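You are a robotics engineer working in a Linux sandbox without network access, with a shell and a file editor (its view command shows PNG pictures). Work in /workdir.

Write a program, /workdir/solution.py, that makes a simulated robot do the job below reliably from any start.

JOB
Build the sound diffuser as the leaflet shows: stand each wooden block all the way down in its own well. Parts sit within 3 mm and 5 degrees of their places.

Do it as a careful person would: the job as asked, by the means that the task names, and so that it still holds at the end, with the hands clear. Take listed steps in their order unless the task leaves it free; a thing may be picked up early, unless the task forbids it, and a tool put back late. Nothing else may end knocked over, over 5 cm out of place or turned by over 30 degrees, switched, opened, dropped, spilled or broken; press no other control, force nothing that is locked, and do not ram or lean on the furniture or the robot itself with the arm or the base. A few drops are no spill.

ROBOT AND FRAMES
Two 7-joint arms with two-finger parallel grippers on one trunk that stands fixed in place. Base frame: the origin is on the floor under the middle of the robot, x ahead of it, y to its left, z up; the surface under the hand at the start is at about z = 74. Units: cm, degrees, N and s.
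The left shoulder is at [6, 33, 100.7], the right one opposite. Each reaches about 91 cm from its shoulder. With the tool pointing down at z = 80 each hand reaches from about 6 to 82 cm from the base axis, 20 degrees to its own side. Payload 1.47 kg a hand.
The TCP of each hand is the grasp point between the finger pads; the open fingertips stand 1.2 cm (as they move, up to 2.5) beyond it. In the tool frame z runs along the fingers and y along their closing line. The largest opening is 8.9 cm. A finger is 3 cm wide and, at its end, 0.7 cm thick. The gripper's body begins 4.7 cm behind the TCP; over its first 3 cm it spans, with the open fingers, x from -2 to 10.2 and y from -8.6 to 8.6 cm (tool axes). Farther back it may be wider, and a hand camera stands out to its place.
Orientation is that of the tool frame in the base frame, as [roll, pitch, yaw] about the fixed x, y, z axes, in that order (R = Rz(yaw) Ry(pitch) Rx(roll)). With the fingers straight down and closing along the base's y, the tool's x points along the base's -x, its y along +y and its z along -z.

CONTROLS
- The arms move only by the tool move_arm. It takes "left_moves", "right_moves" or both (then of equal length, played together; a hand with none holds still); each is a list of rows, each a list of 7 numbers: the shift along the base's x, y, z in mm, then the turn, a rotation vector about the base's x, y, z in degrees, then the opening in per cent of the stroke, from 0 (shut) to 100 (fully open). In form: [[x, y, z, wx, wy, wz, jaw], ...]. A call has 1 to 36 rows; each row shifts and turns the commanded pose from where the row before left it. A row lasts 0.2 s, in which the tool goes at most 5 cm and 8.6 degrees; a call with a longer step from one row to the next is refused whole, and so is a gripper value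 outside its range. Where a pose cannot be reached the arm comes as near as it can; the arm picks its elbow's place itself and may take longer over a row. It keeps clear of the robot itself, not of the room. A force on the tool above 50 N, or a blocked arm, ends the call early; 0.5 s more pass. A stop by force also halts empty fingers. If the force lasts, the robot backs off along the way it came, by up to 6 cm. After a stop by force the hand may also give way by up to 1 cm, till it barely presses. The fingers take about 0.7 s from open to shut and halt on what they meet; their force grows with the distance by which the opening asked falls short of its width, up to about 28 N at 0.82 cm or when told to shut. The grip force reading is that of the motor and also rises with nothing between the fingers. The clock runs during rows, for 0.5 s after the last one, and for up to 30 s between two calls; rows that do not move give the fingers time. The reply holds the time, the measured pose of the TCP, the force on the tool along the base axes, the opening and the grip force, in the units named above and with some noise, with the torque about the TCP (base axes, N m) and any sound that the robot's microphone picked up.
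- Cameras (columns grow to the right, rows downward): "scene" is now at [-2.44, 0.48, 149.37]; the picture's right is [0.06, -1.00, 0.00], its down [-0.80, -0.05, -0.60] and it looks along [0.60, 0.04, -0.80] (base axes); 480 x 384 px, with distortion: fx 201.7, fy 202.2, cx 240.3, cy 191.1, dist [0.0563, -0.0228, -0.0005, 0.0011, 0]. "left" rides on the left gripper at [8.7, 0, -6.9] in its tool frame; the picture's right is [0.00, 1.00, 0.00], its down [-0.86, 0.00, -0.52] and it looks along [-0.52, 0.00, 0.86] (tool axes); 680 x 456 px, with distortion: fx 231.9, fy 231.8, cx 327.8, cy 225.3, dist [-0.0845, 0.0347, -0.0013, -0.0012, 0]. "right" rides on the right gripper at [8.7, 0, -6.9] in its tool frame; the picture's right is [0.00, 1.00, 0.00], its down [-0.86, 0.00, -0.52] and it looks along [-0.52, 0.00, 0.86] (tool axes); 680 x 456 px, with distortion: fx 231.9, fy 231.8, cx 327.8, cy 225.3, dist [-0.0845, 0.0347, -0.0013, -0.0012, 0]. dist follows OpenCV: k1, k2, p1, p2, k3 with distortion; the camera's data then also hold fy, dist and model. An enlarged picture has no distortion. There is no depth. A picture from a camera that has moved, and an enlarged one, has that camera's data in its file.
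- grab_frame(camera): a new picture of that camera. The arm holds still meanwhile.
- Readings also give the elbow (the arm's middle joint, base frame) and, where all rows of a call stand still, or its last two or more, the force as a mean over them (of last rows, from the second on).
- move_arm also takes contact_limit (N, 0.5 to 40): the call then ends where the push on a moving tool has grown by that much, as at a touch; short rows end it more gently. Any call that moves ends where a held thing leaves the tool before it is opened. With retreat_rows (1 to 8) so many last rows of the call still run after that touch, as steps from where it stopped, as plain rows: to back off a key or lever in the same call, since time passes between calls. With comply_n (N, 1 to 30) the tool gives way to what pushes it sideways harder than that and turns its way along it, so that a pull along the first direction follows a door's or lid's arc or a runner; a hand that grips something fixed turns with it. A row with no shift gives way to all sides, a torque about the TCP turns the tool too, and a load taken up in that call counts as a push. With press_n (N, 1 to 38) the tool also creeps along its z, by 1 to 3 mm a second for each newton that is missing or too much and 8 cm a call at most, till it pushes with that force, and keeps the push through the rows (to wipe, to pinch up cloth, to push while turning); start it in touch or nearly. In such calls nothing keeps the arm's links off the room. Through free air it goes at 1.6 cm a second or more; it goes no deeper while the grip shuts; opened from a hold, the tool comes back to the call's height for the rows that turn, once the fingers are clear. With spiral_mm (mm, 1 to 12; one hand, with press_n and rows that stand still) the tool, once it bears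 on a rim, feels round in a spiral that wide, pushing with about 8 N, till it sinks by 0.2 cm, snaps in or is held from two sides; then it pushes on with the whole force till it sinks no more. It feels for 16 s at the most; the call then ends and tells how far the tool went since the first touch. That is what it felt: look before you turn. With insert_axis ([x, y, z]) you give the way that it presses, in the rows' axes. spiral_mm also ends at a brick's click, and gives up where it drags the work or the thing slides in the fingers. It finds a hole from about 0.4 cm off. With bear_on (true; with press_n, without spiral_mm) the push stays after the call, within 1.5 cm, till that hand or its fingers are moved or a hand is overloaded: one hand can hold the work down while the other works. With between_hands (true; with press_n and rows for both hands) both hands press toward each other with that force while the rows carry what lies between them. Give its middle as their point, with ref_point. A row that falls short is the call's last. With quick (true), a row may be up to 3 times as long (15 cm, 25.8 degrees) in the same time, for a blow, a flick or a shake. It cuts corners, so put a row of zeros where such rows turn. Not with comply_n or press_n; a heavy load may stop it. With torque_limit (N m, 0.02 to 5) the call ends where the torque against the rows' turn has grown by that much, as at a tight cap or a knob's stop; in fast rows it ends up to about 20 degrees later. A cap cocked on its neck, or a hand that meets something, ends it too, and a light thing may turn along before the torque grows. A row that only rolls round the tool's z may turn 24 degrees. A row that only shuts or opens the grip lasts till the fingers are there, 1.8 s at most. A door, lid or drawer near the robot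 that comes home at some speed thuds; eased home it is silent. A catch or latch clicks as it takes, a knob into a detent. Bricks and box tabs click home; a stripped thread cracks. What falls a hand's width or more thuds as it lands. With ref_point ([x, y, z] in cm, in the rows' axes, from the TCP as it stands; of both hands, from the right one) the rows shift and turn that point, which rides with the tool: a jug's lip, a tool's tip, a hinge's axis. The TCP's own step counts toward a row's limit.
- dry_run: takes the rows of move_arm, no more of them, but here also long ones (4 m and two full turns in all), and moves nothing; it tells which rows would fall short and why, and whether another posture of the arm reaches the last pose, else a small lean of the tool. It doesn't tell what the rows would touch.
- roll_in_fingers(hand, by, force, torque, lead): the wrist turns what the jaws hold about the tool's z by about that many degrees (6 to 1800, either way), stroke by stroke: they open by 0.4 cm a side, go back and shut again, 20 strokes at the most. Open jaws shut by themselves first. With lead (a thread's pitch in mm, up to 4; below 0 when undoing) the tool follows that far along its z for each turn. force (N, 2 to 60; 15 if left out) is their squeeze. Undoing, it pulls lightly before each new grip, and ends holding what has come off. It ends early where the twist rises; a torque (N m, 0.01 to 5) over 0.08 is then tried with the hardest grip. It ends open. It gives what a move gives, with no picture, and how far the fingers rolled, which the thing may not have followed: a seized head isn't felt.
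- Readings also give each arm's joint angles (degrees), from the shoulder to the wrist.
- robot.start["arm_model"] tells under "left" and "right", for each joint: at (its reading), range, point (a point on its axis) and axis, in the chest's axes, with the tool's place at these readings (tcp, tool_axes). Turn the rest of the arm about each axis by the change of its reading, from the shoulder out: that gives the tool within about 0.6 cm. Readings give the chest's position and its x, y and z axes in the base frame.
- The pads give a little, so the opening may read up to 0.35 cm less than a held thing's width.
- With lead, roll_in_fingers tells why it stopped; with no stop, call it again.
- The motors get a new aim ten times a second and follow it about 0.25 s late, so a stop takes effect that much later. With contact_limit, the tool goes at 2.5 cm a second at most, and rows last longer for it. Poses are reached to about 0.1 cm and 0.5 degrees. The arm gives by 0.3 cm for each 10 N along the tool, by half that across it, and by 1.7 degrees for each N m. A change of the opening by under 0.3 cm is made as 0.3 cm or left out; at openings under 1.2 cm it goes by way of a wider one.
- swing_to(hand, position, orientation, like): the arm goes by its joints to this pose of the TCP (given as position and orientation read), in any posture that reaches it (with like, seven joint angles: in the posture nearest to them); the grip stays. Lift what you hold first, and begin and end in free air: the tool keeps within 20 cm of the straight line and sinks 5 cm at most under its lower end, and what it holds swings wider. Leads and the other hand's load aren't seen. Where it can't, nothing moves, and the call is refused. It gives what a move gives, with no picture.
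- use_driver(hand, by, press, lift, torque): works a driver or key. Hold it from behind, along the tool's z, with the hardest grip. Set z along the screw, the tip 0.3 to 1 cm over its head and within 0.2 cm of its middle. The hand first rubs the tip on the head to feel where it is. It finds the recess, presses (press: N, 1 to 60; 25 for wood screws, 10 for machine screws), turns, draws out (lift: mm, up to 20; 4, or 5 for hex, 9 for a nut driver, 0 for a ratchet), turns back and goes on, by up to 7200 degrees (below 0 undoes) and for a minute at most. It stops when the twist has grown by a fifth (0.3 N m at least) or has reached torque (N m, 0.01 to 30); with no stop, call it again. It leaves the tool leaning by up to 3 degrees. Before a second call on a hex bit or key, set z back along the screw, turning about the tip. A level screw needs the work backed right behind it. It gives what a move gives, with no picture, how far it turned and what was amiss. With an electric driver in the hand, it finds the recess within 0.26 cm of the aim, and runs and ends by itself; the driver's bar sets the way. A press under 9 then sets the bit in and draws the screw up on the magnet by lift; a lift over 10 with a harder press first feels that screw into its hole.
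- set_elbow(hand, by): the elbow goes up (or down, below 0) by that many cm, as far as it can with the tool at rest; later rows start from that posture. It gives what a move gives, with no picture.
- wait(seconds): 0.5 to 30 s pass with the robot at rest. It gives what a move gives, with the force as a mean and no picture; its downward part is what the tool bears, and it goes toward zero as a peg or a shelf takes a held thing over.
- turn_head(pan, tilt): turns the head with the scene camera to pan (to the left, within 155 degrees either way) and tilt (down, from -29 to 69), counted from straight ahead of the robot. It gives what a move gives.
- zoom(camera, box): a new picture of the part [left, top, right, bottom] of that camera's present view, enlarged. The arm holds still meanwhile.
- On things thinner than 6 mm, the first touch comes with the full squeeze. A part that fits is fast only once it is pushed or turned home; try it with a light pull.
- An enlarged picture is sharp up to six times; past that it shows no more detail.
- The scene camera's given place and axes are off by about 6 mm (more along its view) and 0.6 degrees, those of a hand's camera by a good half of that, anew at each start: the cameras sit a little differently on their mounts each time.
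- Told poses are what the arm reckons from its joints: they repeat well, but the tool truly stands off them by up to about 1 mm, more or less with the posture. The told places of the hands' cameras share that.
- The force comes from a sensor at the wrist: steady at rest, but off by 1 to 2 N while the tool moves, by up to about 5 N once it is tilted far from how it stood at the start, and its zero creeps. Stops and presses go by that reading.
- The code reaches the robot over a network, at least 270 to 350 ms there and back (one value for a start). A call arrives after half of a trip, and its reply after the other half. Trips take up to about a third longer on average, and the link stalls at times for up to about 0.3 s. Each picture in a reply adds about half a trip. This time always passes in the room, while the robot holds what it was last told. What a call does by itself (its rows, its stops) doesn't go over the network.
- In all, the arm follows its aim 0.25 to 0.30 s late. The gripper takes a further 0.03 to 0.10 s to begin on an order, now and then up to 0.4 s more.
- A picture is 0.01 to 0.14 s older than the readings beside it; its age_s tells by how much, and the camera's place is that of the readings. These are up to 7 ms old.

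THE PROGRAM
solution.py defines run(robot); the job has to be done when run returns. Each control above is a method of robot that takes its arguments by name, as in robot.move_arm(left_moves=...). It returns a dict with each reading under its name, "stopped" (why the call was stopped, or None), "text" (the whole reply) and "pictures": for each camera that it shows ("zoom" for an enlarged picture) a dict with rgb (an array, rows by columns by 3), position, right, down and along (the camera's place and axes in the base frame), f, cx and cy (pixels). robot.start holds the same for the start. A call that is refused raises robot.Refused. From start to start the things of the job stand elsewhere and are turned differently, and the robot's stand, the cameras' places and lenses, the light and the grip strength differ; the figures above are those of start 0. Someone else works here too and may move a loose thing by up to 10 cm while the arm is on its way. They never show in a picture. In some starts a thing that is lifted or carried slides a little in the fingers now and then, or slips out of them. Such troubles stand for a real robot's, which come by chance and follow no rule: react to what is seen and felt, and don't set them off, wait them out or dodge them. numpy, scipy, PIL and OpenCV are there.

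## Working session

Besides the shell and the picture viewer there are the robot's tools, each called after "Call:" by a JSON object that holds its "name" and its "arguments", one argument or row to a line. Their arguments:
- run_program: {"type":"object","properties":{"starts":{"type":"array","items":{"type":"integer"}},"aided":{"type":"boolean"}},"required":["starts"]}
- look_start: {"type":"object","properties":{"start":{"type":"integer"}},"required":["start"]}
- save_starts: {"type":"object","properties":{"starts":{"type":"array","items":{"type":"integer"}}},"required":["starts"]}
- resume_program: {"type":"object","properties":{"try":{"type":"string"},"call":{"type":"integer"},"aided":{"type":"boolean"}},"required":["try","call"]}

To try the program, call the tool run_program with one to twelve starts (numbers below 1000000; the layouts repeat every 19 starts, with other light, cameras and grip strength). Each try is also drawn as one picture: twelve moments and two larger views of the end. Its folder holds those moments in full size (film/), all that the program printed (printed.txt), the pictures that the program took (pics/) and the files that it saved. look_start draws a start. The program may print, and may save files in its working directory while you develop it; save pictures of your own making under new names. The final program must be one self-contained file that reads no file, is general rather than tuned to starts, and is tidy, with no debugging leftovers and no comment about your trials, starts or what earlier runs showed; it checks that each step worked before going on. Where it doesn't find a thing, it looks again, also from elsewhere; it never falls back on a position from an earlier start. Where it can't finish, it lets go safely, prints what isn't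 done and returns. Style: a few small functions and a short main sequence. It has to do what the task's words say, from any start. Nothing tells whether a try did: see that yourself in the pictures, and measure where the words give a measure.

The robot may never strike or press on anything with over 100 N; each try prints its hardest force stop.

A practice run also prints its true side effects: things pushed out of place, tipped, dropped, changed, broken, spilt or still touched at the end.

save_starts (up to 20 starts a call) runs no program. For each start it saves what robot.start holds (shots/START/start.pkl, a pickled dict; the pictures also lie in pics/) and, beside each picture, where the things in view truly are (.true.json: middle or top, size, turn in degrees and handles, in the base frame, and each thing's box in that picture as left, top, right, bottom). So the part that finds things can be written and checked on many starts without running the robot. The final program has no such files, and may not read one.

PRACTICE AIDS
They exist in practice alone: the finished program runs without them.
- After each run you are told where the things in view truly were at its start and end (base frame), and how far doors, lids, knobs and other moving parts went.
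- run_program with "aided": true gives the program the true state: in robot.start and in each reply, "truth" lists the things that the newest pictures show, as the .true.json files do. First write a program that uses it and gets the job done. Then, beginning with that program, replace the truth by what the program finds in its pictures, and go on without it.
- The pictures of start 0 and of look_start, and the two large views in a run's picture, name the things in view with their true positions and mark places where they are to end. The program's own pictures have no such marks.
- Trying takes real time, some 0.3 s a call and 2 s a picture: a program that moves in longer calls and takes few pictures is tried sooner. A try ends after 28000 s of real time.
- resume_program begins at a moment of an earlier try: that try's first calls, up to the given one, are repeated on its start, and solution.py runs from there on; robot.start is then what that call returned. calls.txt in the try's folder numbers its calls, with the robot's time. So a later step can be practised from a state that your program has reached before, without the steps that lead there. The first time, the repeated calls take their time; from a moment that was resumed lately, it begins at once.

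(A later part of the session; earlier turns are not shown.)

```bash
cd /workdir; cat dev/p2.py | sed -n 1,520p
```

```text
# The arms

STROKE, PLAY = 8.9, 1.4  # the fingers' full opening, and how much wider than a block they open
CEILING = TABLE + 13.5  # an empty hand travels above this height
MARGIN = 0.25  # the least gap between the hand and anything else


def way_out(tool):
    """The direction nearest to straight up in which open fingers come off a block."""
    return unit(UP - tool[2, 1] * tool[:3, 1])


def raised(tool, load, level, way=UP):
    """The tool's pose drawn back along a way until all of its load is above a level."""
    return shift(*way / way[2] * max(level - lowest(tool @ load), 0)) @ tool


class Arm:
    def __init__(self, robot, name, side):
        self.robot, self.name, self.side, self.moves = robot, name, side, f'{name}_moves'
        self.shoulder = np.array([6, 33 * side, 100.7])
        self.read(robot.start)
        self.lens = View(robot.start['pictures'][name], self.pose, self.opening)
        self.mount, self.neutral, self.tray = np.zeros(6), np.zeros(3), None
        self.jaw, self.parked = STROKE, False

    def read(self, reply):
        self.pose = shift(*reply[f'{self.name}_position'])
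        self.pose[:3, :3] = Rotation.from_euler('xyz', reply[f'{self.name}_orientation'], degrees=True).as_matrix()
        self.opening = reply[f'{self.name}_gripper_width']

    def call(self, control, **arguments):
        try:
            return getattr(self.robot, control)(**arguments)
        except self.robot.Refused as refusal:
            raise Trouble(f'{control} was refused: {refusal}') from refusal

    def bearing(self, point):
        x, y, _ = point - self.shoulder
        return np.degrees(np.arctan2(y, x))

    def strain(self, tools, rise=12.5):
        """How hard it is to take each pose and to rise from it; infinite where that is out of reach."""
        camera, along = tools[..., :3, 0], tools[..., :3, 2]
        flange = tools[..., :3, 3] - 24.7 * along
        out = flange - self.shoulder
        across = unit(out - along * (out * along).sum(-1, keepdims=True))
        wrist = out - 7.6 * across
        stretch = np.maximum(norm(wrist, axis=-1), norm(wrist + rise * UP, axis=-1))
        forearm = wrist / 65 - UP * np.sqrt(1 - ramp(norm(wrist, axis=-1, keepdims=True), 0, 65) ** 2)
        bend = (forearm * across).sum(-1)
        tilt, twist = (np.degrees(np.arccos(np.clip(cosine, -1, 1))) for cosine in (-along[..., 2], (camera * across).sum(-1)))
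        unfolded = (norm(wrist, axis=-1) > 14 + 0.3 * tilt) & (flange[..., 0] > 22)
        possible = unfolded & (stretch < 63.8) & (bend > 0.15) & (tilt < 57) & (twist + tilt < 150)
        return np.where(possible, tilt / 12 + (twist / 140) ** 2 + ramp(stretch, 61, 64) + ramp(bend, 0.4, 0.15), np.inf)

    def attitude(self, tool):
        """A pose as place, lean and heading; the heading is counted the way that the wrist can turn."""
        lean = slant(-tool[:3, 2]) * unit(np.cross(tool[:3, 2], UP))
        x, y = (turn(*-lean) @ tool)[:2, 0]
        bearing = self.bearing(tool[:3, 3] - 24.7 * tool[:3, 2])
        return np.r_[tool[:3, 3], lean[:2], bearing + (np.degrees(np.arctan2(y, x)) - bearing + 180) % 360 - 180]

    def line(self, start, end, pace=4.0):
        a, b = self.attitude(start), self.attitude(end)
        count = 1 + int(max(norm(b[:3] - a[:3]) / pace, (norm(b[3:5] - a[3:5]) + abs(b[5] - a[5])) / 7.5))
        return [shift(*at[:3]) @ turn(*at[3:5]) @ turn(z=at[5]) @ DOWN for at in np.linspace(a, b, count + 1)]

    def route(self, start, end, load, obstacles, laden=False):
        """The lowest clear line from over one pose to over another, if any. A held block gets room to slide."""
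        floor, room = (TABLE + 3, 2.4) if laden else (CEILING, 1.4)
        for level in np.arange(floor, CEILING + 8, 0.5):
            path = self.line(raised(start, load, level), raised(end, load, level))
            if clearance([tool @ load for tool in path], obstacles, room) >= room:
                return path
        return []

    def rows(self, path):
        steps = [difference(a, b) for a, b in pairwise(path)]
        return [[*(10 * step[:3]).tolist(), *step[3:].tolist(), min(100.0, 100 * self.jaw / STROKE)] for step in steps]

    def can_follow(self, path):
        with suppress(Trouble):
            return 'fall short' not in self.call('dry_run', **{self.moves: self.rows([self.pose] + path)})['text']
        return False

    def move(self, tool, pace=4.0, **options):
        """Go straight to a pose; gives whether a touch that was asked for ended the move."""
        rows, self.parked = self.rows(self.line(self.pose, tool, pace) + [tool] * 2), False
        for first in range(0, len(rows), 36):
            reply = self.call('move_arm', **{self.moves: rows[first:first + 36]}, **options)
            self.read(reply)
            if reply['stopped'] and 'as was asked' in reply['stopped']:
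                return True
            if reply['stopped']:
                raise Trouble(reply['stopped'])
        miss = difference(self.pose, tool)
        if norm(miss[:3]) > 1 or norm(miss[3:]) > 4:
            raise Trouble(f'the {self.name} hand fell short of its aim')
        return False

    def travel(self, tool, load, obstacles, laden=False):
        """Rise, and cross to over a pose."""
        path = self.route(self.pose, tool, load, obstacles, laden)
        if not path:
            raise Trouble(f'the {self.name} hand has no clear way')
        if path[0][2, 3] > self.pose[2, 3] + 0.3:
            self.move(path[0], 2.5)
        self.move(path[-1])

    def press(self, **options):
        """Push the held block straight down, lightly."""
        self.read(self.call('move_arm', **{self.moves: self.rows([self.pose] * 13)}, press_n=10, insert_axis=[0, 0, -1], **options))

    def set_jaw(self, opening):
        self.jaw = float(opening)
        self.move(self.pose)

    def rest_pose(self):
        return shift(28, 50 * self.side, 114) @ DOWN

    def swing_to_rest(self):
        """Take the posture from which the work begins, if the arm finds a way to it."""
        with suppress(Trouble):
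            self.read(self.call('swing_to', hand=self.name, position=self.rest_pose()[:3, 3].tolist(),
                                orientation=[180, 0, 0], like=[-35, -45, 0, 120, 0, 100, -35]))
        self.parked = norm(self.pose[:3, 3] - self.rest_pose()[:3, 3]) < 3

    def vantage(self, point, distance, twist, lean=0, aside=0):
        """A pose that points the tool at a point, leaning back as far as is needed to reach it."""
        tools = np.array([shift(*point) @ turn(z=self.bearing(point)) @ turn(y=-tilt) @ turn(z=twist * self.side) @ DOWN
                          @ shift(0, aside, -distance) for tilt in range(lean, 57, 4)])
        tools = np.array([raised(tool, gripper(STROKE), CEILING) for tool in tools])
        return tools[self.strain(tools, 0).argmin()]

    def look(self, subject=None):
        """A view from the hand's camera: all of it, or enlarged to a box."""
        if subject is None:
            view = View(self.call('grab_frame', camera=self.name)['pictures'][self.name], self.pose, self.opening)
            self.neutral = view.table_tone()
        else:
            pixels = self.lens.project(placed(self.lens.tool @ inv(self.pose), corners(subject)))
            frame = np.clip([pixels.min(0) - 12, pixels.max(0) + 12], [[0, 0], [60, 60]],
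                            self.lens.rgb.shape[1::-1] - np.array([[60, 60], [0, 0]]))
            picture = self.call('zoom', camera=self.name, box=frame.astype(int).ravel().tolist())['pictures']['zoom']
            view = View(picture, self.pose, self.opening)
        view.tone -= self.neutral
        view.remount(self.mount)
        return view


# What is where

SURVEY_STATIONS = [(42, 44, 30), (62, 46, 80), (74, 24, 0), (60, 12, -60), (42, 18, -115)]  # x, y and twist
TRAY_STATIONS = [(36, -110, 0, 8), (36, 0, 0, -8), (36, 110, 0, 8), (16, 120, 0, 0), (16, 40, 0, 5), (16, -40, 0, -5), (16, -120, 0, 0)]


class Scene:
    def __init__(self, robot):
        self.arms = [Arm(robot, 'left', 1), Arm(robot, 'right', -1)]
        self.fixtures = [box((0, 120), (-80, 80), (TABLE - 5, TABLE))]
        self.tray = self.leaflet = None
        self.plan, self.blocks, self.setbacks = {}, [], 0
        self.leeway = 0  # how far a hand may brush other blocks in taking one out of a heap

    def blockers(self, block):
        """What may hide a block from a camera."""
        return [other.box for other in self.blocks if other is not block] + tray_boxes(self.tray)

    def obstacles(self, *ignored, leeway=0):
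        """What the hands must stay clear of; loose blocks get some room to spare."""
        return np.array(self.fixtures + [block.pose @ np.diag([*block.half + (0 if block.well else 0.3) - leeway, 1])
                                         for block in self.blocks if block not in ignored])

    def nearest_arm(self, point):
        return min(self.arms, key=lambda arm: norm(point - arm.shoulder))

    def park(self, arm):
        """Take an arm out of the way; if its posture allows no straight line, it rises and swings there."""
        if not arm.parked:
            path = arm.route(arm.pose, arm.rest_pose(), gripper(STROKE), self.obstacles())
            with suppress(Trouble):
                if path and arm.can_follow(path[:-1:4] + path[-1:]):
                    arm.travel(arm.rest_pose(), gripper(STROKE), self.obstacles())
                else:
                    arm.move(raised(arm.pose, gripper(STROKE), CEILING + 15))
            arm.swing_to_rest()

    def park_both(self):
        for arm in self.arms:
            self.park(arm)

    def call_on(self, arm):
        self.park(next(other for other in self.arms if other is not arm))

    def look_from(self, arm, tool, subject=None):
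        self.call_on(arm)
        arm.travel(tool, gripper(STROKE), self.obstacles())
        return arm.look(subject)

    def over_tray(self, block):
        return clearance(block.box, tray_boxes(self.tray)[0] @ np.diag([1, 1, 15, 1])) < 0

    def open_wells(self, colour):
        taken = [block.well for block in self.blocks]
        return [well for well in self.plan if self.plan[well] == colour and well not in taken]

    def seat(self, well):
        """The pose of the block that belongs in a well."""
        return self.tray @ cell(*well) @ shift(z=FLOOR + HEIGHTS[self.plan[well]] / 2)

    def enter(self, block):
        """Take note of a block, as seated if it is all the way down in a well of its colour."""
        block = block.at(block.pose @ turn(x=180 * (block.pose[2, 2] < 0)))
        for well in self.open_wells(block.colour):
            if norm(block.pose[:3, 3] - self.seat(well)[:3, 3]) < 0.4 and slant(block.pose[:3, 2]) < 5:
                block = Block(block.colour, self.seat(well), well)
        self.blocks.append(block)
        return block

    def missing(self, colour):
        return list(self.plan.values()).count(colour) - sum(block.colour == colour for block in self.blocks)

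    def unfilled(self):
        return [(colour, well) for colour in COLOURS for well in self.open_wells(colour)]


def measure_tray(scene, arm, rough):
    """Measure the tray and the mount of this arm's camera from all sides, near and far; gives whether that worked."""
    views = [scene.look_from(arm, arm.vantage(rough[:3, 3], *station), tray_boxes(rough)[0]) for station in TRAY_STATIONS]
    good, mount, tray = calibrate(views, rough)
    if good > 0.6:
        arm.mount, arm.tray = mount, max(tray, tray @ turn(z=180), key=lambda frame: red_mark(views, frame))
    return good > 0.6


def find_tray(scene):
    """Gives the mean of the tray's frames as the two arms measure it."""
    for (x, y, twist), arm in product(((58, 6, 0), (55, 16, 60), (62, -4, -60), (50, 24, 0)), scene.arms):
        view = scene.look_from(arm, arm.vantage(np.array([x, y * arm.side, TABLE]), 36, twist))
        score, plate = match_tray(view, shift(58, 0, TABLE + DECK), 40, range(-180, 180, 3))
        if score > 0.55 and all(measure_tray(scene, each, shift(z=-DECK) @ plate) for each in scene.arms):
            left, right = (each.tray for each in scene.arms)
            return nudged(left, difference(left, right) / 2)
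    raise Trouble('the tray was not found')


def read_leaflet(scene):
    """Read the view from above until two readings agree; gives the wells' colours and a box round the leaflet."""
    spot, readings = placed(scene.tray, np.array([27.5, -12.5, PRINT_HEIGHT])), []
    for lean, aside, arm in product((32, 20, 44), (0, 12), scene.arms):
        score, frame = locate_print(scene.look_from(arm, arm.vantage(spot, 30, 0, lean, aside * arm.side)), spot)
        if score < 0.5:
            continue
        view = arm.look(frame @ box((-6, 6), (-7, 7), (0, 0)))
        score, frame = locate_print(view, frame[:3, 3])
        cells = read_cells(view, frame)
        if cells and cells in readings:
            return {well: colour for well, colour in cells.items() if colour in HEIGHTS}, frame @ box((-8, 24), (-10, 35), (-14, 0.8))
        readings.append(cells)
    raise Trouble('the leaflet could not be read')


def close_views(scene, block):
    arm = scene.nearest_arm(block.pose[:3, 3])
    return [scene.look_from(arm, arm.vantage(block.pose[:3, 3], 17, twist), block.box) for twist in (-100, 0, 100)]


def inspect(scene, block):
    """Look at a block closely from three sides to tell how it lies; it may also have dropped into the nearest well."""
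    views, guesses = close_views(scene, block), [block]
    if scene.over_tray(block):
        wells = [scene.tray @ cell(*well) @ shift(z=FLOOR + block.half[2]) for well in product(range(ROWS), range(COLUMNS))]
        guesses.append(block.at(min(wells, key=lambda pose: norm(pose[:3, 3] - block.pose[:3, 3]))))
    fits = [refine(guess, views, scene.blockers(block)) for guess in guesses]
    fits += [refine(guess, views, scene.blockers(block)) for _, fitted in fits for guess in lookalikes(fitted)]
    return max(fits, key=lambda each: each[0])


def still_there(scene, block, views):
    support, pose = fit(block, views, scene.blockers(block), SLIDE, (0.3, 0.15), 8)
    return support > 0.35 and colour_share(block.at(pose), views, scene.blockers(block)) > 0.45


def survey(scene, demand):
    """Look over the table with both hands, each time from slightly elsewhere, and bring the blocks up to date."""
    scene.park_both()
    views = []
    for arm, (x, y, twist) in product(scene.arms, SURVEY_STATIONS):
        point = np.array([x, y * arm.side, TABLE]) + RANDOM.uniform(-4, 4, 3) * [1, 1, 0]
        views.append(scene.look_from(arm, arm.vantage(point, 36, twist + RANDOM.uniform(-15, 15))))
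    scene.blocks = [block for block in scene.blocks
                    if still_there(scene, block, views) or still_there(scene, block, close_views(scene, block))]
    for colour in filter(scene.missing, reversed(COLOURS)):
        for score, block in islice(search(views, colour, scene.blocks, scene.tray, scene.leaflet), scene.missing(colour) + 3):
            plain = score > 0.35 and not scene.setbacks and abs(block.pose[2, 2]) > 0.9999
            if score > 0.15 and not plain:
                score, block = inspect(scene, block)
            if plain or score > demand:
                scene.enter(block)
            if not scene.missing(colour):
                break


# Planning

@dataclass
class Move:
    arm: Arm
    block: Block
    grip: np.ndarray  # the tool's pose in the block's frame
    width: float
    goal: np.ndarray
    askew: float  # how far the shutting fingers are to turn the block on the table

    @property
    def opening(self):
        return STROKE if self.askew else self.width + PLAY

    @property
    def pick(self):
        return swivelled(self.block.pose, self.askew) @ self.grip

    @property
    def approach(self):
        return raised(self.pick, gripper(self.opening), CEILING, way_out(self.pick))

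    @property
    def load(self):
        """The hand and the block in it, in the tool frame."""
        return np.array([*gripper(self.opening), self.block.at(inv(self.grip)).box])

    def gap(self, tool, pose, obstacles):
        """The room to spare in taking the block from a pose, or in leaving it there."""
        rises = np.arange(0, 13, 1.5)
        hand = [shift(*way_out(tool) * rise) @ tool @ gripper(self.opening) for rise in rises]
        lifted = [shift(z=rise) @ tool @ self.load[-1] for rise in rises[1:]]
        return min(clearance(hand, [self.block.at(pose).box, *obstacles], 0.6), clearance(lifted, obstacles, 0) + 0.6 + MARGIN)


def swivelled(pose, angle):
    return nudged(pose, np.r_[0, 0, 0, 0, 0, angle])


@cache
def grips(colour):
    """The ways to hold a block: the tool's poses in its frame, the widths held, and a price for shallow or deep holds."""
    half = Block(colour, None).half
    end = max(half[2] - half[0], 0)
    faces = [(shift(z=z) @ turn(z=90 * k), SIDE) for z in sorted({-end, 0, end}) for k in range(4)]
    faces += [(turn(x=side), HEIGHTS[colour]) for side in (-90, 90) if HEIGHTS[colour] < 6]
    ways = [(face @ turn(y=angle) @ DOWN @ shift(z=depth), width, price)
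            for face, width in faces for angle in range(0, 360, 9) for depth, price in ((0.8, 0), (0.2, 0.3), (-0.15, 0.8), (-0.45, 2))]
    tips, widths, prices = (np.array(column) for column in zip(*ways))
    along = tips[:, :3, 2] + 1e-9
    covered = ((half + tips[:, :3, 3] * np.sign(along)) / np.abs(along)).min(1)
    return tips @ shift(z=-TIP), widths, prices + np.maximum(covered - 3.4, 0)


def moves(scene, block, goals, ignored, askew=0, steepest=57):
    """Yield the ways to take a block to one of the goals, the easiest first. After setbacks, chance has a say."""
    at_start, at_goal = (scene.obstacles(block, *ignored, leeway=leeway) for leeway in (scene.leeway, 0))
    taken, (tools, widths, prices) = swivelled(block.pose, askew), grips(block.colour)
    prices = prices + RANDOM.random(len(prices)) * min(0.2 * scene.setbacks, 1)
    picks = np.array([arm.strain(taken @ tools) for arm in scene.arms]) + prices
    usable = np.flatnonzero(np.isfinite(picks).any(0) & (np.abs((taken @ tools)[:, 2, 1]) < 0.72))
    drops = np.array(goals)[:, None] @ tools[usable]
    totals = np.array([arm.strain(drops) for arm in scene.arms]) + picks[:, None, usable]
    totals[:, -drops[..., 2, 2] < np.cos(np.radians(steepest))] = np.inf
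    totals += 0.02 * norm(drops[..., :3, 3] - block.pose[:3, 3], axis=-1)
    free = {}
    for a, g, k in zip(*np.unravel_index(np.argsort(totals, axis=None)[:np.isfinite(totals).sum()], totals.shape)):
        move = Move(scene.arms[a], block, tools[usable[k]], widths[usable[k]], goals[g], askew)
        if k not in free:
            free[k] = move.gap(move.pick, block.pose, at_start) > MARGIN
        if free[k] and move.gap(drops[g, k], move.goal, at_goal) > MARGIN:
            yield move


def to_wells(scene, block, ignored):
    goals = [scene.seat(well) @ turn(z=90 * k) for well in scene.open_wells(block.colour) for k in range(4)]
    return moves(scene, block, goals, ignored, steepest=30)


def to_spots(scene, block, ignored, standing, askew):
    """Yield the ways to stand or lay a block on a clear spot, preferably one between the arms."""
    spots = lattice(scene.tray[0, 3] + np.arange(-25, 12, 5), np.arange(-45, 46, 5), [TABLE]).reshape(-1, 3)
    others = scene.obstacles()[1:]
    room = np.array([clearance(shift(*spot) @ box((-0.1, 0.1), (-0.1, 0.1), (0, 10)), others, 12) for spot in spots])
    worth = np.where(room > (4 if standing else 7.5), room - 0.15 * np.abs(spots[:, 1]) - 0.1 * np.abs(spots[:, 0] - 38), -np.inf)
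    rests = [shift(z=block.half[2])] if standing else [shift(z=SIDE / 2) @ turn(x=90) @ turn(z=90 * k) for k in range(4)]
    goals = [shift(*spot) @ turn(z=yaw) @ rest for spot in spots[np.argsort(-worth)[:8]] for yaw in range(0, 360, 45) for rest in rests]
    return moves(scene, block, goals, ignored, askew)


DETOURS = [(True, 0)] + [(False, askew) for askew in (0, 20, -20, 40, -40)]  # whether it ends standing, how askew it is taken


def advances(scene, block, ignored=(), detours=len(DETOURS)):
    """Yield the moves that bring a block nearer to a well: into it, upright on a clear spot, or lying on one."""
    yield from to_wells(scene, block, ignored)
    for standing, askew in DETOURS[:detours]:
        verdicts = {}
        for move in to_spots(scene, block, ignored, standing, askew):
            if id(move.goal) not in verdicts:
                verdicts[id(move.goal)] = any(advances(scene, block.at(move.goal), (block, *ignored), 0 if standing else 1))
            if verdicts[id(move.goal)]:
                yield move


def clearings(scene, block, ignored=()):
    """Yield the moves that merely take a block out of the way."""
    for standing, askew in DETOURS:
        yield from to_spots(scene, block, ignored, standing, askew)


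def in_the_way(scene, block, kind, kept):
    """As few blocks as need to go, none of the kept, before this block can make a move of this kind."""
    blockers = [other for other in scene.blocks if other not in (block, *kept)]
    if len(kept) > 2 or not any(kind(scene, block, blockers)):
        return []
    for spared in sorted(blockers, key=lambda other: (not other.well, other.half[2])):
        rest = [other for other in blockers if other is not spared]
        if any(kind(scene, block, rest)):
            blockers = rest
    return blockers


def first_workable(scene, candidates):
    """The first move that has clear ways and that the robot finds in reach, or None."""
    for move in islice(candidates, 40):
        arm, drop = move.arm, move.goal @ move.grip
        there = arm.route(arm.pose, move.approach, gripper(move.opening), scene.obstacles())
        back = arm.route(move.pick, drop, move.load, scene.obstacles(move.block), laden=True)
        if there and back:
            scene.call_on(arm)
            if arm.can_follow([*there[:-1:4], there[-1], move.approach, move.pick, *back[:-1:4], back[-1], drop]):
                return move
    return None


# Handling

def pick_up(scene, move):
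    """Look whether the block is still there, and grip it."""
    arm, block = move.arm, move.block
    arm.jaw = move.opening
    arm.travel(move.approach, gripper(move.opening), scene.obstacles())
    support, pose = fit(block, [arm.look(block.box)], scene.blockers(block), SLIDE)
    if support < 0.45 or norm(pose[:3, 3] - block.pose[:3, 3]) > 1:
        raise Trouble(f'the {block.colour} block is not where it was')
    block.pose = pose
    arm.move(move.approach)
    if arm.move(move.pick, 1.0, contact_limit=4):
        raise Trouble('the hand met something on its way down')
    arm.set_jaw(0)
    if abs(arm.opening - move.width) > 0.3:
        raise Trouble(f'the fingers missed the {block.colour} block')


def check_hold(scene, move):
    """Measure how the block sits between the fingers, where it may have slid or swung; gives whether it is there."""
    arm, block, fits = move.arm, move.block, []
    view = arm.look(block.at(arm.pose @ inv(move.grip)).box)
    x, y, z = arm.pose[:3, :3].T
    freedom = np.array([[*x, 0, 0, 0], [*y, 0, 0, 0], [*z, 0, 0, 0], [0, 0, 0, *y]])
    for sunk, swing in product((0, 0.8, 1.6), (0, -7, 7, -18, 18)):
        guess = arm.pose @ shift(z=1.5 + sunk) @ turn(y=swing) @ shift(z=-1.5) @ inv(move.grip)
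        support, pose = fit(block.at(guess), [view], scene.blockers(block), freedom)
        fits.append((support - 0.005 * norm(difference(arm.pose @ inv(move.grip), pose)[3:]), pose))
    support, pose = max(fits, key=lambda each: each[0])
    if support > 0.45:
        move.grip = inv(pose) @ arm.pose
    return support > 0.45


def set_down(scene, move):
    """Carry the block to its goal and lower it until it bears there; gives whether it is all the way down."""
    arm, obstacles = move.arm, scene.obstacles(move.block)
    goal = arm.tray @ inv(scene.tray) @ move.goal
    arm.travel(goal @ move.grip, move.load, obstacles, laden=True)
    level = lowest(arm.pose @ move.load)
    if not check_hold(scene, move) or move.gap(move.goal @ move.grip, move.goal, obstacles) < 0:
        return False
    tool = goal @ move.grip
    arm.move(raised(tool, move.load, level))
    if arm.move(shift(z=1.7) @ tool, 1.0, contact_limit=4) or not arm.move(shift(z=-0.7) @ tool, 0.2, contact_limit=8):
        return False
    if scene.over_tray(move.block.at(move.goal)):
        arm.press(comply_n=1.5)
        if arm.pose[2, 3] - tool[2, 3] > 0.3:
            arm.press(spiral_mm=4)
    return abs(arm.pose[2, 3] - tool[2, 3]) < 0.3


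def let_go(move):
    """Open the fingers and draw them off the block, as far up as the arm gets."""
    arm, hand = move.arm, gripper(move.opening)
    arm.set_jaw(move.opening)
    level = np.clip(lowest(arm.pose @ hand) + 5, CEILING, CEILING + 4)
    with suppress(Trouble):
        arm.move(raised(arm.pose, hand, level, way_out(arm.pose)), 2.5)


def deliver(scene, move):
    """Set the held block down at its goal; failing that, lower it where it was taken."""
    arm, taken = move.arm, move.arm.pose
    try:
        if not any(set_down(scene, move) for _ in range(3)):
            raise Trouble(f'the {move.block.colour} block would not go down')
    except Trouble:
        if arm.opening > move.width - 0.3:
            arm.travel(taken, move.load, scene.obstacles(move.block), laden=True)
            arm.move(shift(z=-0.5) @ taken, 0.3, contact_limit=4)
        raise


def carry_out(scene, move):
```

```bash
cd /workdir; sed -n 520,600p dev/p2.py; cat dev/harness.py; cat dev/lv.py; cat dev/mk.sh; cat dev/story.sh
```

```text
def carry_out(scene, move):
    """Take a block to its goal and see that it stays there. Whatever happens, the hand ends empty and clear."""
    try:
        pick_up(scene, move)
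        deliver(scene, move)
    finally:
        scene.blocks.remove(move.block)
        let_go(move)
    block = scene.enter(move.block.at(move.goal))
    if not still_there(scene, block, [move.arm.look(block.box)]):
        raise Trouble(f'the {block.colour} block is not seen where it was put')


def deal_with(scene, block, kind, kept=()):
    """Make a move of a kind with a block, first taking away what is in its way; gives whether a way was found."""
    for _ in range(6):
        if move := first_workable(scene, kind(scene, block)):
            carry_out(scene, move)
            return True
        if not any(deal_with(scene, other, clearings, (*kept, block)) for other in in_the_way(scene, block, kind, kept)):
            break
    return False


def take_step(scene):
    """Get a stray block off the tray, or else get on with a block of the colour that is due."""
    colour = scene.unfilled()[0][0]
    loose = sorted((block for block in scene.blocks if not block.well), key=lambda block: -abs(block.pose[1, 3] - scene.tray[1, 3]))
    strays = [block for block in loose if scene.over_tray(block)]
    wants = [(block, advances) for block in strays or loose if block.colour == colour] + [(block, clearings) for block in strays]
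    for leeway in (0, 0.4, 0.8, 1.2):
        scene.leeway = leeway
        free = [(block, kind) for block, kind in wants if any(kind(scene, block))]
        if any(block in scene.blocks and deal_with(scene, block, kind) for block, kind in free + wants):
            return
    raise Trouble(f'no way was found to go on with the {colour} blocks')


def build(scene):
    """Fill the wells, looking over the table first, after each setback and at the end."""
    while scene.setbacks < 30:
        try:
            for demand in (0.48, 0.4, 0.32):
                survey(scene, demand)
                if not any(scene.missing(colour) for colour in COLOURS):
                    break
            if not scene.unfilled():
                return
            for _ in range(2 * len(scene.plan)):
                if scene.unfilled():
                    take_step(scene)
        except Trouble as trouble:
            print(trouble)
        scene.setbacks += 1


def run(robot):
    scene = Scene(robot)
    try:
        for arm in scene.arms:
            arm.swing_to_rest()
        scene.tray = find_tray(scene)
        scene.fixtures += tray_boxes(scene.tray)
        scene.plan, scene.leaflet = read_leaflet(scene)
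        scene.fixtures.append(scene.leaflet)
        build(scene)
    except Trouble as trouble:
        print(trouble)
    scene.park_both()
    if scene.plan and not scene.unfilled():
        print('All blocks are seated.')
    else:
        print('Not done:', scene.unfilled() or 'no block is seated')


# ---- development harness (not part of the final program) ----
import pickle as _pickle, time as _time, traceback as _tb, os as _os, sys as _sys
np.set_printoptions(suppress=True, precision=2, linewidth=220)
_LOG, _VIEWS, _EV, _ST = [], [], [], dict(calls=0, t=0, truth={}, t0=_time.time())
def _log(*a):
    line = f"[{_ST['calls']} t{_ST['t']:.0f} r{_time.time()-_ST['t0']:.0f}] " + ' '.join(str(x) for x in a)
    with open('out.txt', 'a') as f: f.write(line + '\n')
_RNG = np.random.default_rng(int(_time.time() * 1e6) % 2**31)
def _forced(robot, k):
    h = 'left' if 'left_moves' in k else 'right'; rows = k[h + '_moves']
    if not CFG.get('drop') or len(k) > 1 or rows[0][6] != 0 or np.abs(np.array(rows)[:, :3].sum(0)).max() < 20: return None
    if _ST.get('drops', 0) >= CFG.get('drops', 6) or _RNG.random() > CFG['drop']: return None
    n = int(_RNG.integers(1, len(rows)))
    if CFG.get('tray'):
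        if np.abs(np.array(rows)[:, :2].sum(0)).max() < 80 or sum(bool(b.well) for b in _ST['scene'].blocks) < CFG['tray']: return None
        n = max(1, len(rows) - 2 - int(_RNG.integers(0, 3)))
    if CFG.get('late') and _RNG.random() < .6: n = max(n, len(rows) - 2 - int(_RNG.integers(0, 3)))
    _ST['drops'] = _ST.get('drops', 0) + 1
    r = robot.move_arm(**{h + '_moves': rows[:n - 1] + [rows[n - 1][:6] + [60]] + [[0] * 6 + [60]] * 3}); _ST['calls'] += 2
    robot.move_arm(**{h + '_moves': [[0, 0, 30, 0, 0, 0, 60]] * 2})
    r = robot.move_arm(**{h + '_moves': [[0] * 7] * 5})
    r['stopped'] = f'FORCED drop in row {n} of {len(rows)}'; return r
class _Proxy:
    def __init__(s, robot): s.r = robot; s.start = robot.start; s.Refused = robot.Refused
    def __getattr__(s, n):
        def call(**k):
            _ST['calls'] += 1
            r = _forced(s.r, k) if n == 'move_arm' else None
            try: r = r or getattr(s.r, n)(**k)
            except s.Refused as e: _log('REFUSED', n, e); raise
            _ST['t'] = r.get('t', _ST['t']); _ST['reply'] = r
            if r.get('truth'): _ST['truth'] = r['truth']
            if r.get('pictures'): _ST['pic'] = list(r['pictures'].values())[0]
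            if n == 'dry_run' and 'fall short' in r['text']: _log('  dry:', r['text'][:260].replace('\n', ' '))
            if n == 'move_arm':
                h = 'left' if 'left_moves' in k else 'right'
                if r['stopped'] or 'contact_limit' in k or 'press_n' in k or CFG.get('verbose'):
                    _log('  mv', h, r[h+'_position'], r[h+'_orientation'], 'F', r[h+'_contact_force'], 'w', r[h+'_gripper_width'], 'q', np.round(r[h+'_joint angles']).astype(int), (r['stopped'] or '')[:90])
            return r
        return call
def _wrap(name, after, owner=None):
    f = getattr(owner, name) if owner else globals()[name]
    def g(*a, **k):
        t = _time.process_time()
        try: r = f(*a, **k)
        except Trouble as e:
            _log('TROUBLE in', name, e); raise
        after(r, _time.process_time() - t, *a, **k); return r
    setattr(owner, name, g) if owner else globals().__setitem__(name, g)
def _desc(b):
    p = b.pose; yaw = np.degrees(np.arctan2(p[1, 0], p[0, 0]))
    return f"{b.colour} {p[:3,3]} slant {slant(p[:3,2]):.0f} yaw {yaw:.0f}" + (f" well {b.well}" if b.well else '')
def _err(b):
    T = [t for t in _ST['truth'] if b.colour in t['name']]
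    if not T: return ''
    t = min(T, key=lambda t: norm(b.pose[:3, 3] - t['centre']))
    return f"err {b.pose[:3,3]-t['centre']}"
def _on_look(v, dt, arm, subject=None):
    p = dict(_ST['pic']); p['rgb'] = cv2.imencode('.png', p['rgb'])[1]
    v.index = len(_VIEWS)
    _VIEWS.append(dict(pic=p, tool=v.tool, opening=arm.opening, mount=arm.mount, neutral=arm.neutral, arm=arm.name, truth=_ST['truth'], call=_ST['calls']))
def _blocks(bs): return [(b.colour, b.pose.copy(), b.well) for b in bs]
_wrap('look', _on_look, Arm)
_wrap('match_tray', lambda r, dt, view, plane, size, yaws, scale=1.0: scale == 1.0 and _log('match_tray v', view.index, round(r[0], 2), r[1][:3, 3], f'{dt:.1f}s'))
_wrap('calibrate', lambda r, dt, views, rough: _log('calibrate', [v.index for v in views], round(r[0], 2), r[1], r[2][:3, 3], 'yaw %.2f' % np.degrees(r[2][1, 0]), f'{dt:.1f}s'))
_wrap('locate_print', lambda r, dt, view, g: _log('print v', view.index, round(r[0], 2), r[1][:3, 3], r[1][:3, 1], f'{dt:.1f}s'))
_wrap('read_cells', lambda r, dt, *a: _log('cells', r and ''.join('-' if c == 'wood' else c[0] for c in r.values())))
_search = search
def search(views, colour, known, *a):
    _EV.append(('search', [v.index for v in views], colour, _ST['scene'].missing(colour), _blocks(known))); t = _time.process_time()
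    for sc, b in _search(views, colour, known, *a):
        _log('search', colour, 'v', views[0].index, round(sc, 2), b and _desc(b), b and _err(b), f'{_time.process_time() - t:.1f}s'); yield sc, b
        t = _time.process_time()
_fits = []
def _on_fit(r, dt, block, views, blockers, *a, **k): _fits.append((r[0], r[1], block, views))
_wrap('fit', _on_fit)
_refs = []
_wrap('refine', lambda r, dt, block, views, *a: _refs.append((r, block, views)))
def _on_inspect(r, dt, scene, block):
    mine = [x for x in _refs if x[2] is _refs[-1][2]]; _refs.clear()
    _log('inspect', _desc(block), '=>', round(r[0], 2), _desc(r[1]), _err(r[1]), np.sort([x[0][0] for x in mine])[::-1][:4], [v.index for v in mine[0][2]])
    _EV.append(('inspect', [v.index for v in mine[0][2]], _blocks([block]), _blocks(scene.blocks), _blocks([r[1]])))
_wrap('inspect', _on_inspect)
def _on_still(r, dt, scene, block, views):
    sc, pose = _fits[-1][:2]
    if not r or sc < 0.4 or len(views) < 4: _log('  still_there', r, _desc(block), round(sc, 2), round(colour_share(block.at(pose), views, scene.blockers(block)), 2), difference(block.pose, pose)[[0, 1, 5]], _err(block), 'v', views[0].index, len(views))
    _EV.append(('still', [v.index for v in views], _blocks([block]), _blocks([b for b in scene.blocks if b is not block]), r, sc))
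_wrap('still_there', _on_still)
_wrap('survey', lambda r, dt, scene, demand: _fits.clear() or _refs.clear() or _log('survey done', demand, len(scene.blocks), 'seated', sum(bool(b.well) for b in scene.blocks), f'{dt:.1f}s'))
_wrap('build', lambda *a: None)
def _on_choose(m, dt, scene, candidates):
    if not m: return _log('no workable move', f'{dt:.1f}s')
    _ST['scene'] = scene; _ST['moves'] = _ST.get('moves', 0) + 1; _fits.clear(); _refs.clear()
    a, b = m.pick, m.goal @ m.grip
    _log(f"MOVE {_ST['moves']}", m.arm.name, _desc(m.block), '->', m.goal[:3, 3], 'slant %.0f' % slant(m.goal[:3, 2]), 'tilts %.0f %.0f' % (slant(-a[:3, 2]), slant(-b[:3, 2])), 'grip', m.grip[:3, 3], m.askew or '', f'{dt:.1f}s')
    _EV.append(('move', m.arm.name, _blocks([m.block]), m.grip, m.goal, _blocks(scene.blocks)))
_wrap('first_workable', _on_choose)
_wrap('take_step', lambda *a: None)
_wrap('in_the_way', lambda r, dt, scene, block, kind, kept: (_log('WAY', _desc(block), kind.__name__, len(kept), [(b.colour, b.well) for b in r], f'{dt:.1f}s'), _EV.append(('way', _blocks(scene.blocks)))))
_pick = pick_up
def pick_up(scene, move):
    p0 = move.block.pose
    try: _pick(scene, move)
    finally:
        if _fits: _log('  pre', round(_fits[-1][0], 2), difference(p0, _fits[-1][1])[[0, 1, 5]], 'v', _fits[-1][3][0].index, _err(move.block)); _EV.append(('pre', _fits[-1][3][0].index, _blocks([move.block.at(p0)]), _blocks(scene.blocks)))
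_hold = check_hold
def check_hold(scene, move):
    g0 = move.grip; _fits.clear(); r = _hold(scene, move)
    b = move.block.at(move.arm.pose @ inv(move.grip)); d = difference(inv(g0), inv(move.grip))
    _log('  hold', r, round(max(f[0] for f in _fits), 2), len(_fits), d[[0, 2, 4]], 'v', _fits[-1][3][0].index, 'togo', difference(b.pose, move.arm.tray @ inv(scene.tray) @ move.goal), _err(b))
    _EV.append(('hold', _fits[-1][3][0].index, move.block.colour, g0, move.grip, _blocks([x for x in scene.blocks if x is not move.block])))
    return r
_wrap('set_down', lambda r, dt, *a: r or _log('  set_down FAILED'))
_wrap('carry_out', lambda *a: None)
_Scene = Scene
class Scene(_Scene):
    def __init__(s, robot): _Scene.__init__(s, robot); _ST['scene'] = s
_run = run
def run(robot):
    try: (globals().get('experiment') or _run)(_Proxy(robot))
    except Exception: _log(_tb.format_exc()); print(_tb.format_exc()[-600:])
    finally:
        s = _ST['scene']; _log('END', len(s.unfilled()), 'unfilled; setbacks', s.setbacks, 'moves', _ST.get('moves'), 'cpu %.0f' % _time.process_time())
        _pickle.dump(dict(views=_VIEWS, events=_EV, tray=s.tray, leaflet=s.leaflet, plan=s.plan, trays=[a.tray for a in s.arms], blocks=_blocks(s.blocks)), open('log.pkl', 'wb'))
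import sys,pickle,glob
sys.path.insert(0,'/workdir/dev'); sys.path.insert(0,'/workdir')
from sol import *
import sol
from mont import mont
np.set_printoptions(suppress=True,linewidth=200,precision=2)
class Log:
    def __init__(s,name):
        s.d=pickle.load(open(glob.glob(f'/workdir/runs/{name}*/log.pkl')[0] if not name.startswith('/') else name,'rb')); s.__dict__.update(s.d); s.c={}
    def v(s,i,mount=None):
        r=s.views[i]; p=dict(r['pic']); p['rgb']=cv2.imdecode(p['rgb'],1)
        v=View(p,r['tool'],r['opening']); v.tone-=r['neutral']; v.remount(r['mount'] if mount is None else mount); v.index=i; v.truth=r['truth']; v.arm=r['arm']; return v
def B(t): return Block(*t)
def draw(v,blocks=(),tray=None,gain=1):
    im=np.clip(v.rgb*gain,0,255).astype(np.uint8).copy()
    for b in blocks:
        P,_,f,s=outline(HEIGHTS[b.colour])@b.pose[:3,:3].T; P=P+b.pose[:3,3]
        k=(((v.eye-P)*f).sum(1)>0)|(((v.eye-P)*s).sum(1)>0)
        for u in v.project(P[k]): cv2.circle(im,(int(round(u[0]*8)),int(round(u[1]*8))),8,(0,255,0),-1,cv2.LINE_AA,3)
    if tray is not None:
        for u in v.project(tray_walls(tray)[0]): cv2.circle(im,(int(round(u[0]*8)),int(round(u[1]*8))),12,(0,0,255),-1,cv2.LINE_AA,3)
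    return im
def truth_blocks(v):
    return [Block(t['name'].split()[0],shift(*t['centre'])@turn(z=t['yaw'])) for t in v.truth if 'block' in t['name']]
def edges(v,b,blockers=(),reach=.1,like=False):
    im=v.rgb.astype(np.uint8).copy()
    if like: im[...,2]=likeness(v.tone,b.colour)*255
    e=sight_edges(v,b,list(blockers),reach)
    for u,w,s in zip(v.project(e[:,:3]),v.project(e[:,:3]+e[:,3:6]*e[:,7:8]),e[:,12]):
        cv2.circle(im,(int(round(w[0]*8)),int(round(w[1]*8))),20,(int(255*(1-s)),int(255*s),0),-1,cv2.LINE_AA,3)
        cv2.circle(im,(int(round(u[0]*8)),int(round(u[1]*8))),8,(0,0,0),-1,cv2.LINE_AA,3)
    return im
class FakeRobot:
    Refused=RuntimeError
    def dry_run(s,**k): return dict(text='ok')
def fake_arm(name,side):
    a=object.__new__(Arm); a.robot,a.name,a.side=FakeRobot(),name,side; a.shoulder=np.array([6,33*side,100.7]); a.jaw,a.parked,a.moves=STROKE,True,name+'_moves'; a.pose=a.rest_pose(); return a
def scene_of(L,blocks,setbacks=1):
    s=object.__new__(Scene); s.tray,s.leaflet,s.plan,s.blocks,s.setbacks=L.tray,L.leaflet,L.plan,[B(t) for t in blocks],setbacks
    s.fixtures=[box((0, 120), (-80, 80), (TABLE - 5, TABLE)),*tray_boxes(L.tray),L.leaflet]; s.arms=[fake_arm('left',1),fake_arm('right',-1)]; s.leeway=0; return s
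def desc(b):
    p=b.pose; ax=p[:3,2]
    return f"{b.colour} {p[:3,3].round(1)} slant {slant(ax):.0f} az {np.degrees(np.arctan2(*(ax[1::-1] if abs(ax[2])<.99 else p[1::-1,0]))):.0f}"+(f" well {b.well}" if b.well else '')
def plot(scene,name='/tmp/m.png',extra=()):
    im=np.full((900,1300,3),230,np.uint8); col=dict(white=(255,255,255),orange=(40,130,240),teal=(130,130,20),brown=(30,50,90))
    def d(bx,c,t=-1):
        p=corners(bx); h=cv2.convexHull(np.int32(np.c_[650-p[:,1]*10,(110-p[:,0])*10]))
        if t<0: cv2.fillConvexPoly(im,h,c)
        cv2.polylines(im,[h],True,(0,0,0) if t<0 else c,1)
    for f in scene.fixtures[1:]: d(f,(180,200,210))
    for b in sorted(scene.blocks,key=lambda b:b.pose[2,3]): d(b.box,col[b.colour])
    for e in extra: d(e,(0,0,255),1)
    cv2.imwrite(name,im)
#!/bin/bash
# mk.sh final | mk.sh dev [extra.py] ['CFG dict']
cd /workdir
if [ "$1" = final ]; then cat dev/p1.py dev/p2.py > solution.py
else (cat dev/p1.py dev/p2.py; echo "CFG = ${3:-dict()}"; cat dev/harness.py; [ -n "$2" ] && cat dev/$2) > solution.py; fi
cat dev/p1.py dev/p2.py > dev/sol.py
python3 -m pyflakes solution.py 2>/dev/null; python3 -c "import ast;ast.parse(open('solution.py').read())"
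#!/bin/bash
# story.sh dir from to [all]
python3 - "$@" <<'P'
import sys,re,glob
d=glob.glob('/workdir/runs/'+sys.argv[1]+'*')[0]; a,b=int(sys.argv[2]),int(sys.argv[3]); full=len(sys.argv)>4
for l in open(d+'/out.txt'):
    m=re.match(r'\[(\d+) t\d+ r\d+\] (.*)',l)
    if not m or not a<=int(m[1])<=b: continue
    s=m[2]
    if not full and not re.match(r'MOVE|WAY|REFUSED|TROUBLE in (carry|take|survey)|inspect|survey|  still_there False.* 3$',s): continue
    s=re.sub(r'\[\d+(, \d+)+\]','',s); s=re.sub(r'stopped in row.*asked.*','STOP',s); s=re.sub(r'; the commanded.*| [\d.]+s$','',s)
    s=re.sub(r'(\d\.\d)\d',r'\1',s) if s.startswith('MOVE') else s
    s=re.sub(r' +',' ',s).replace('[ ','[').replace(' ]',']')
    if s.startswith('inspect') and not full: s='inspect '+s.split('=>')[1]
    print(m[1],s[:190])
P
```

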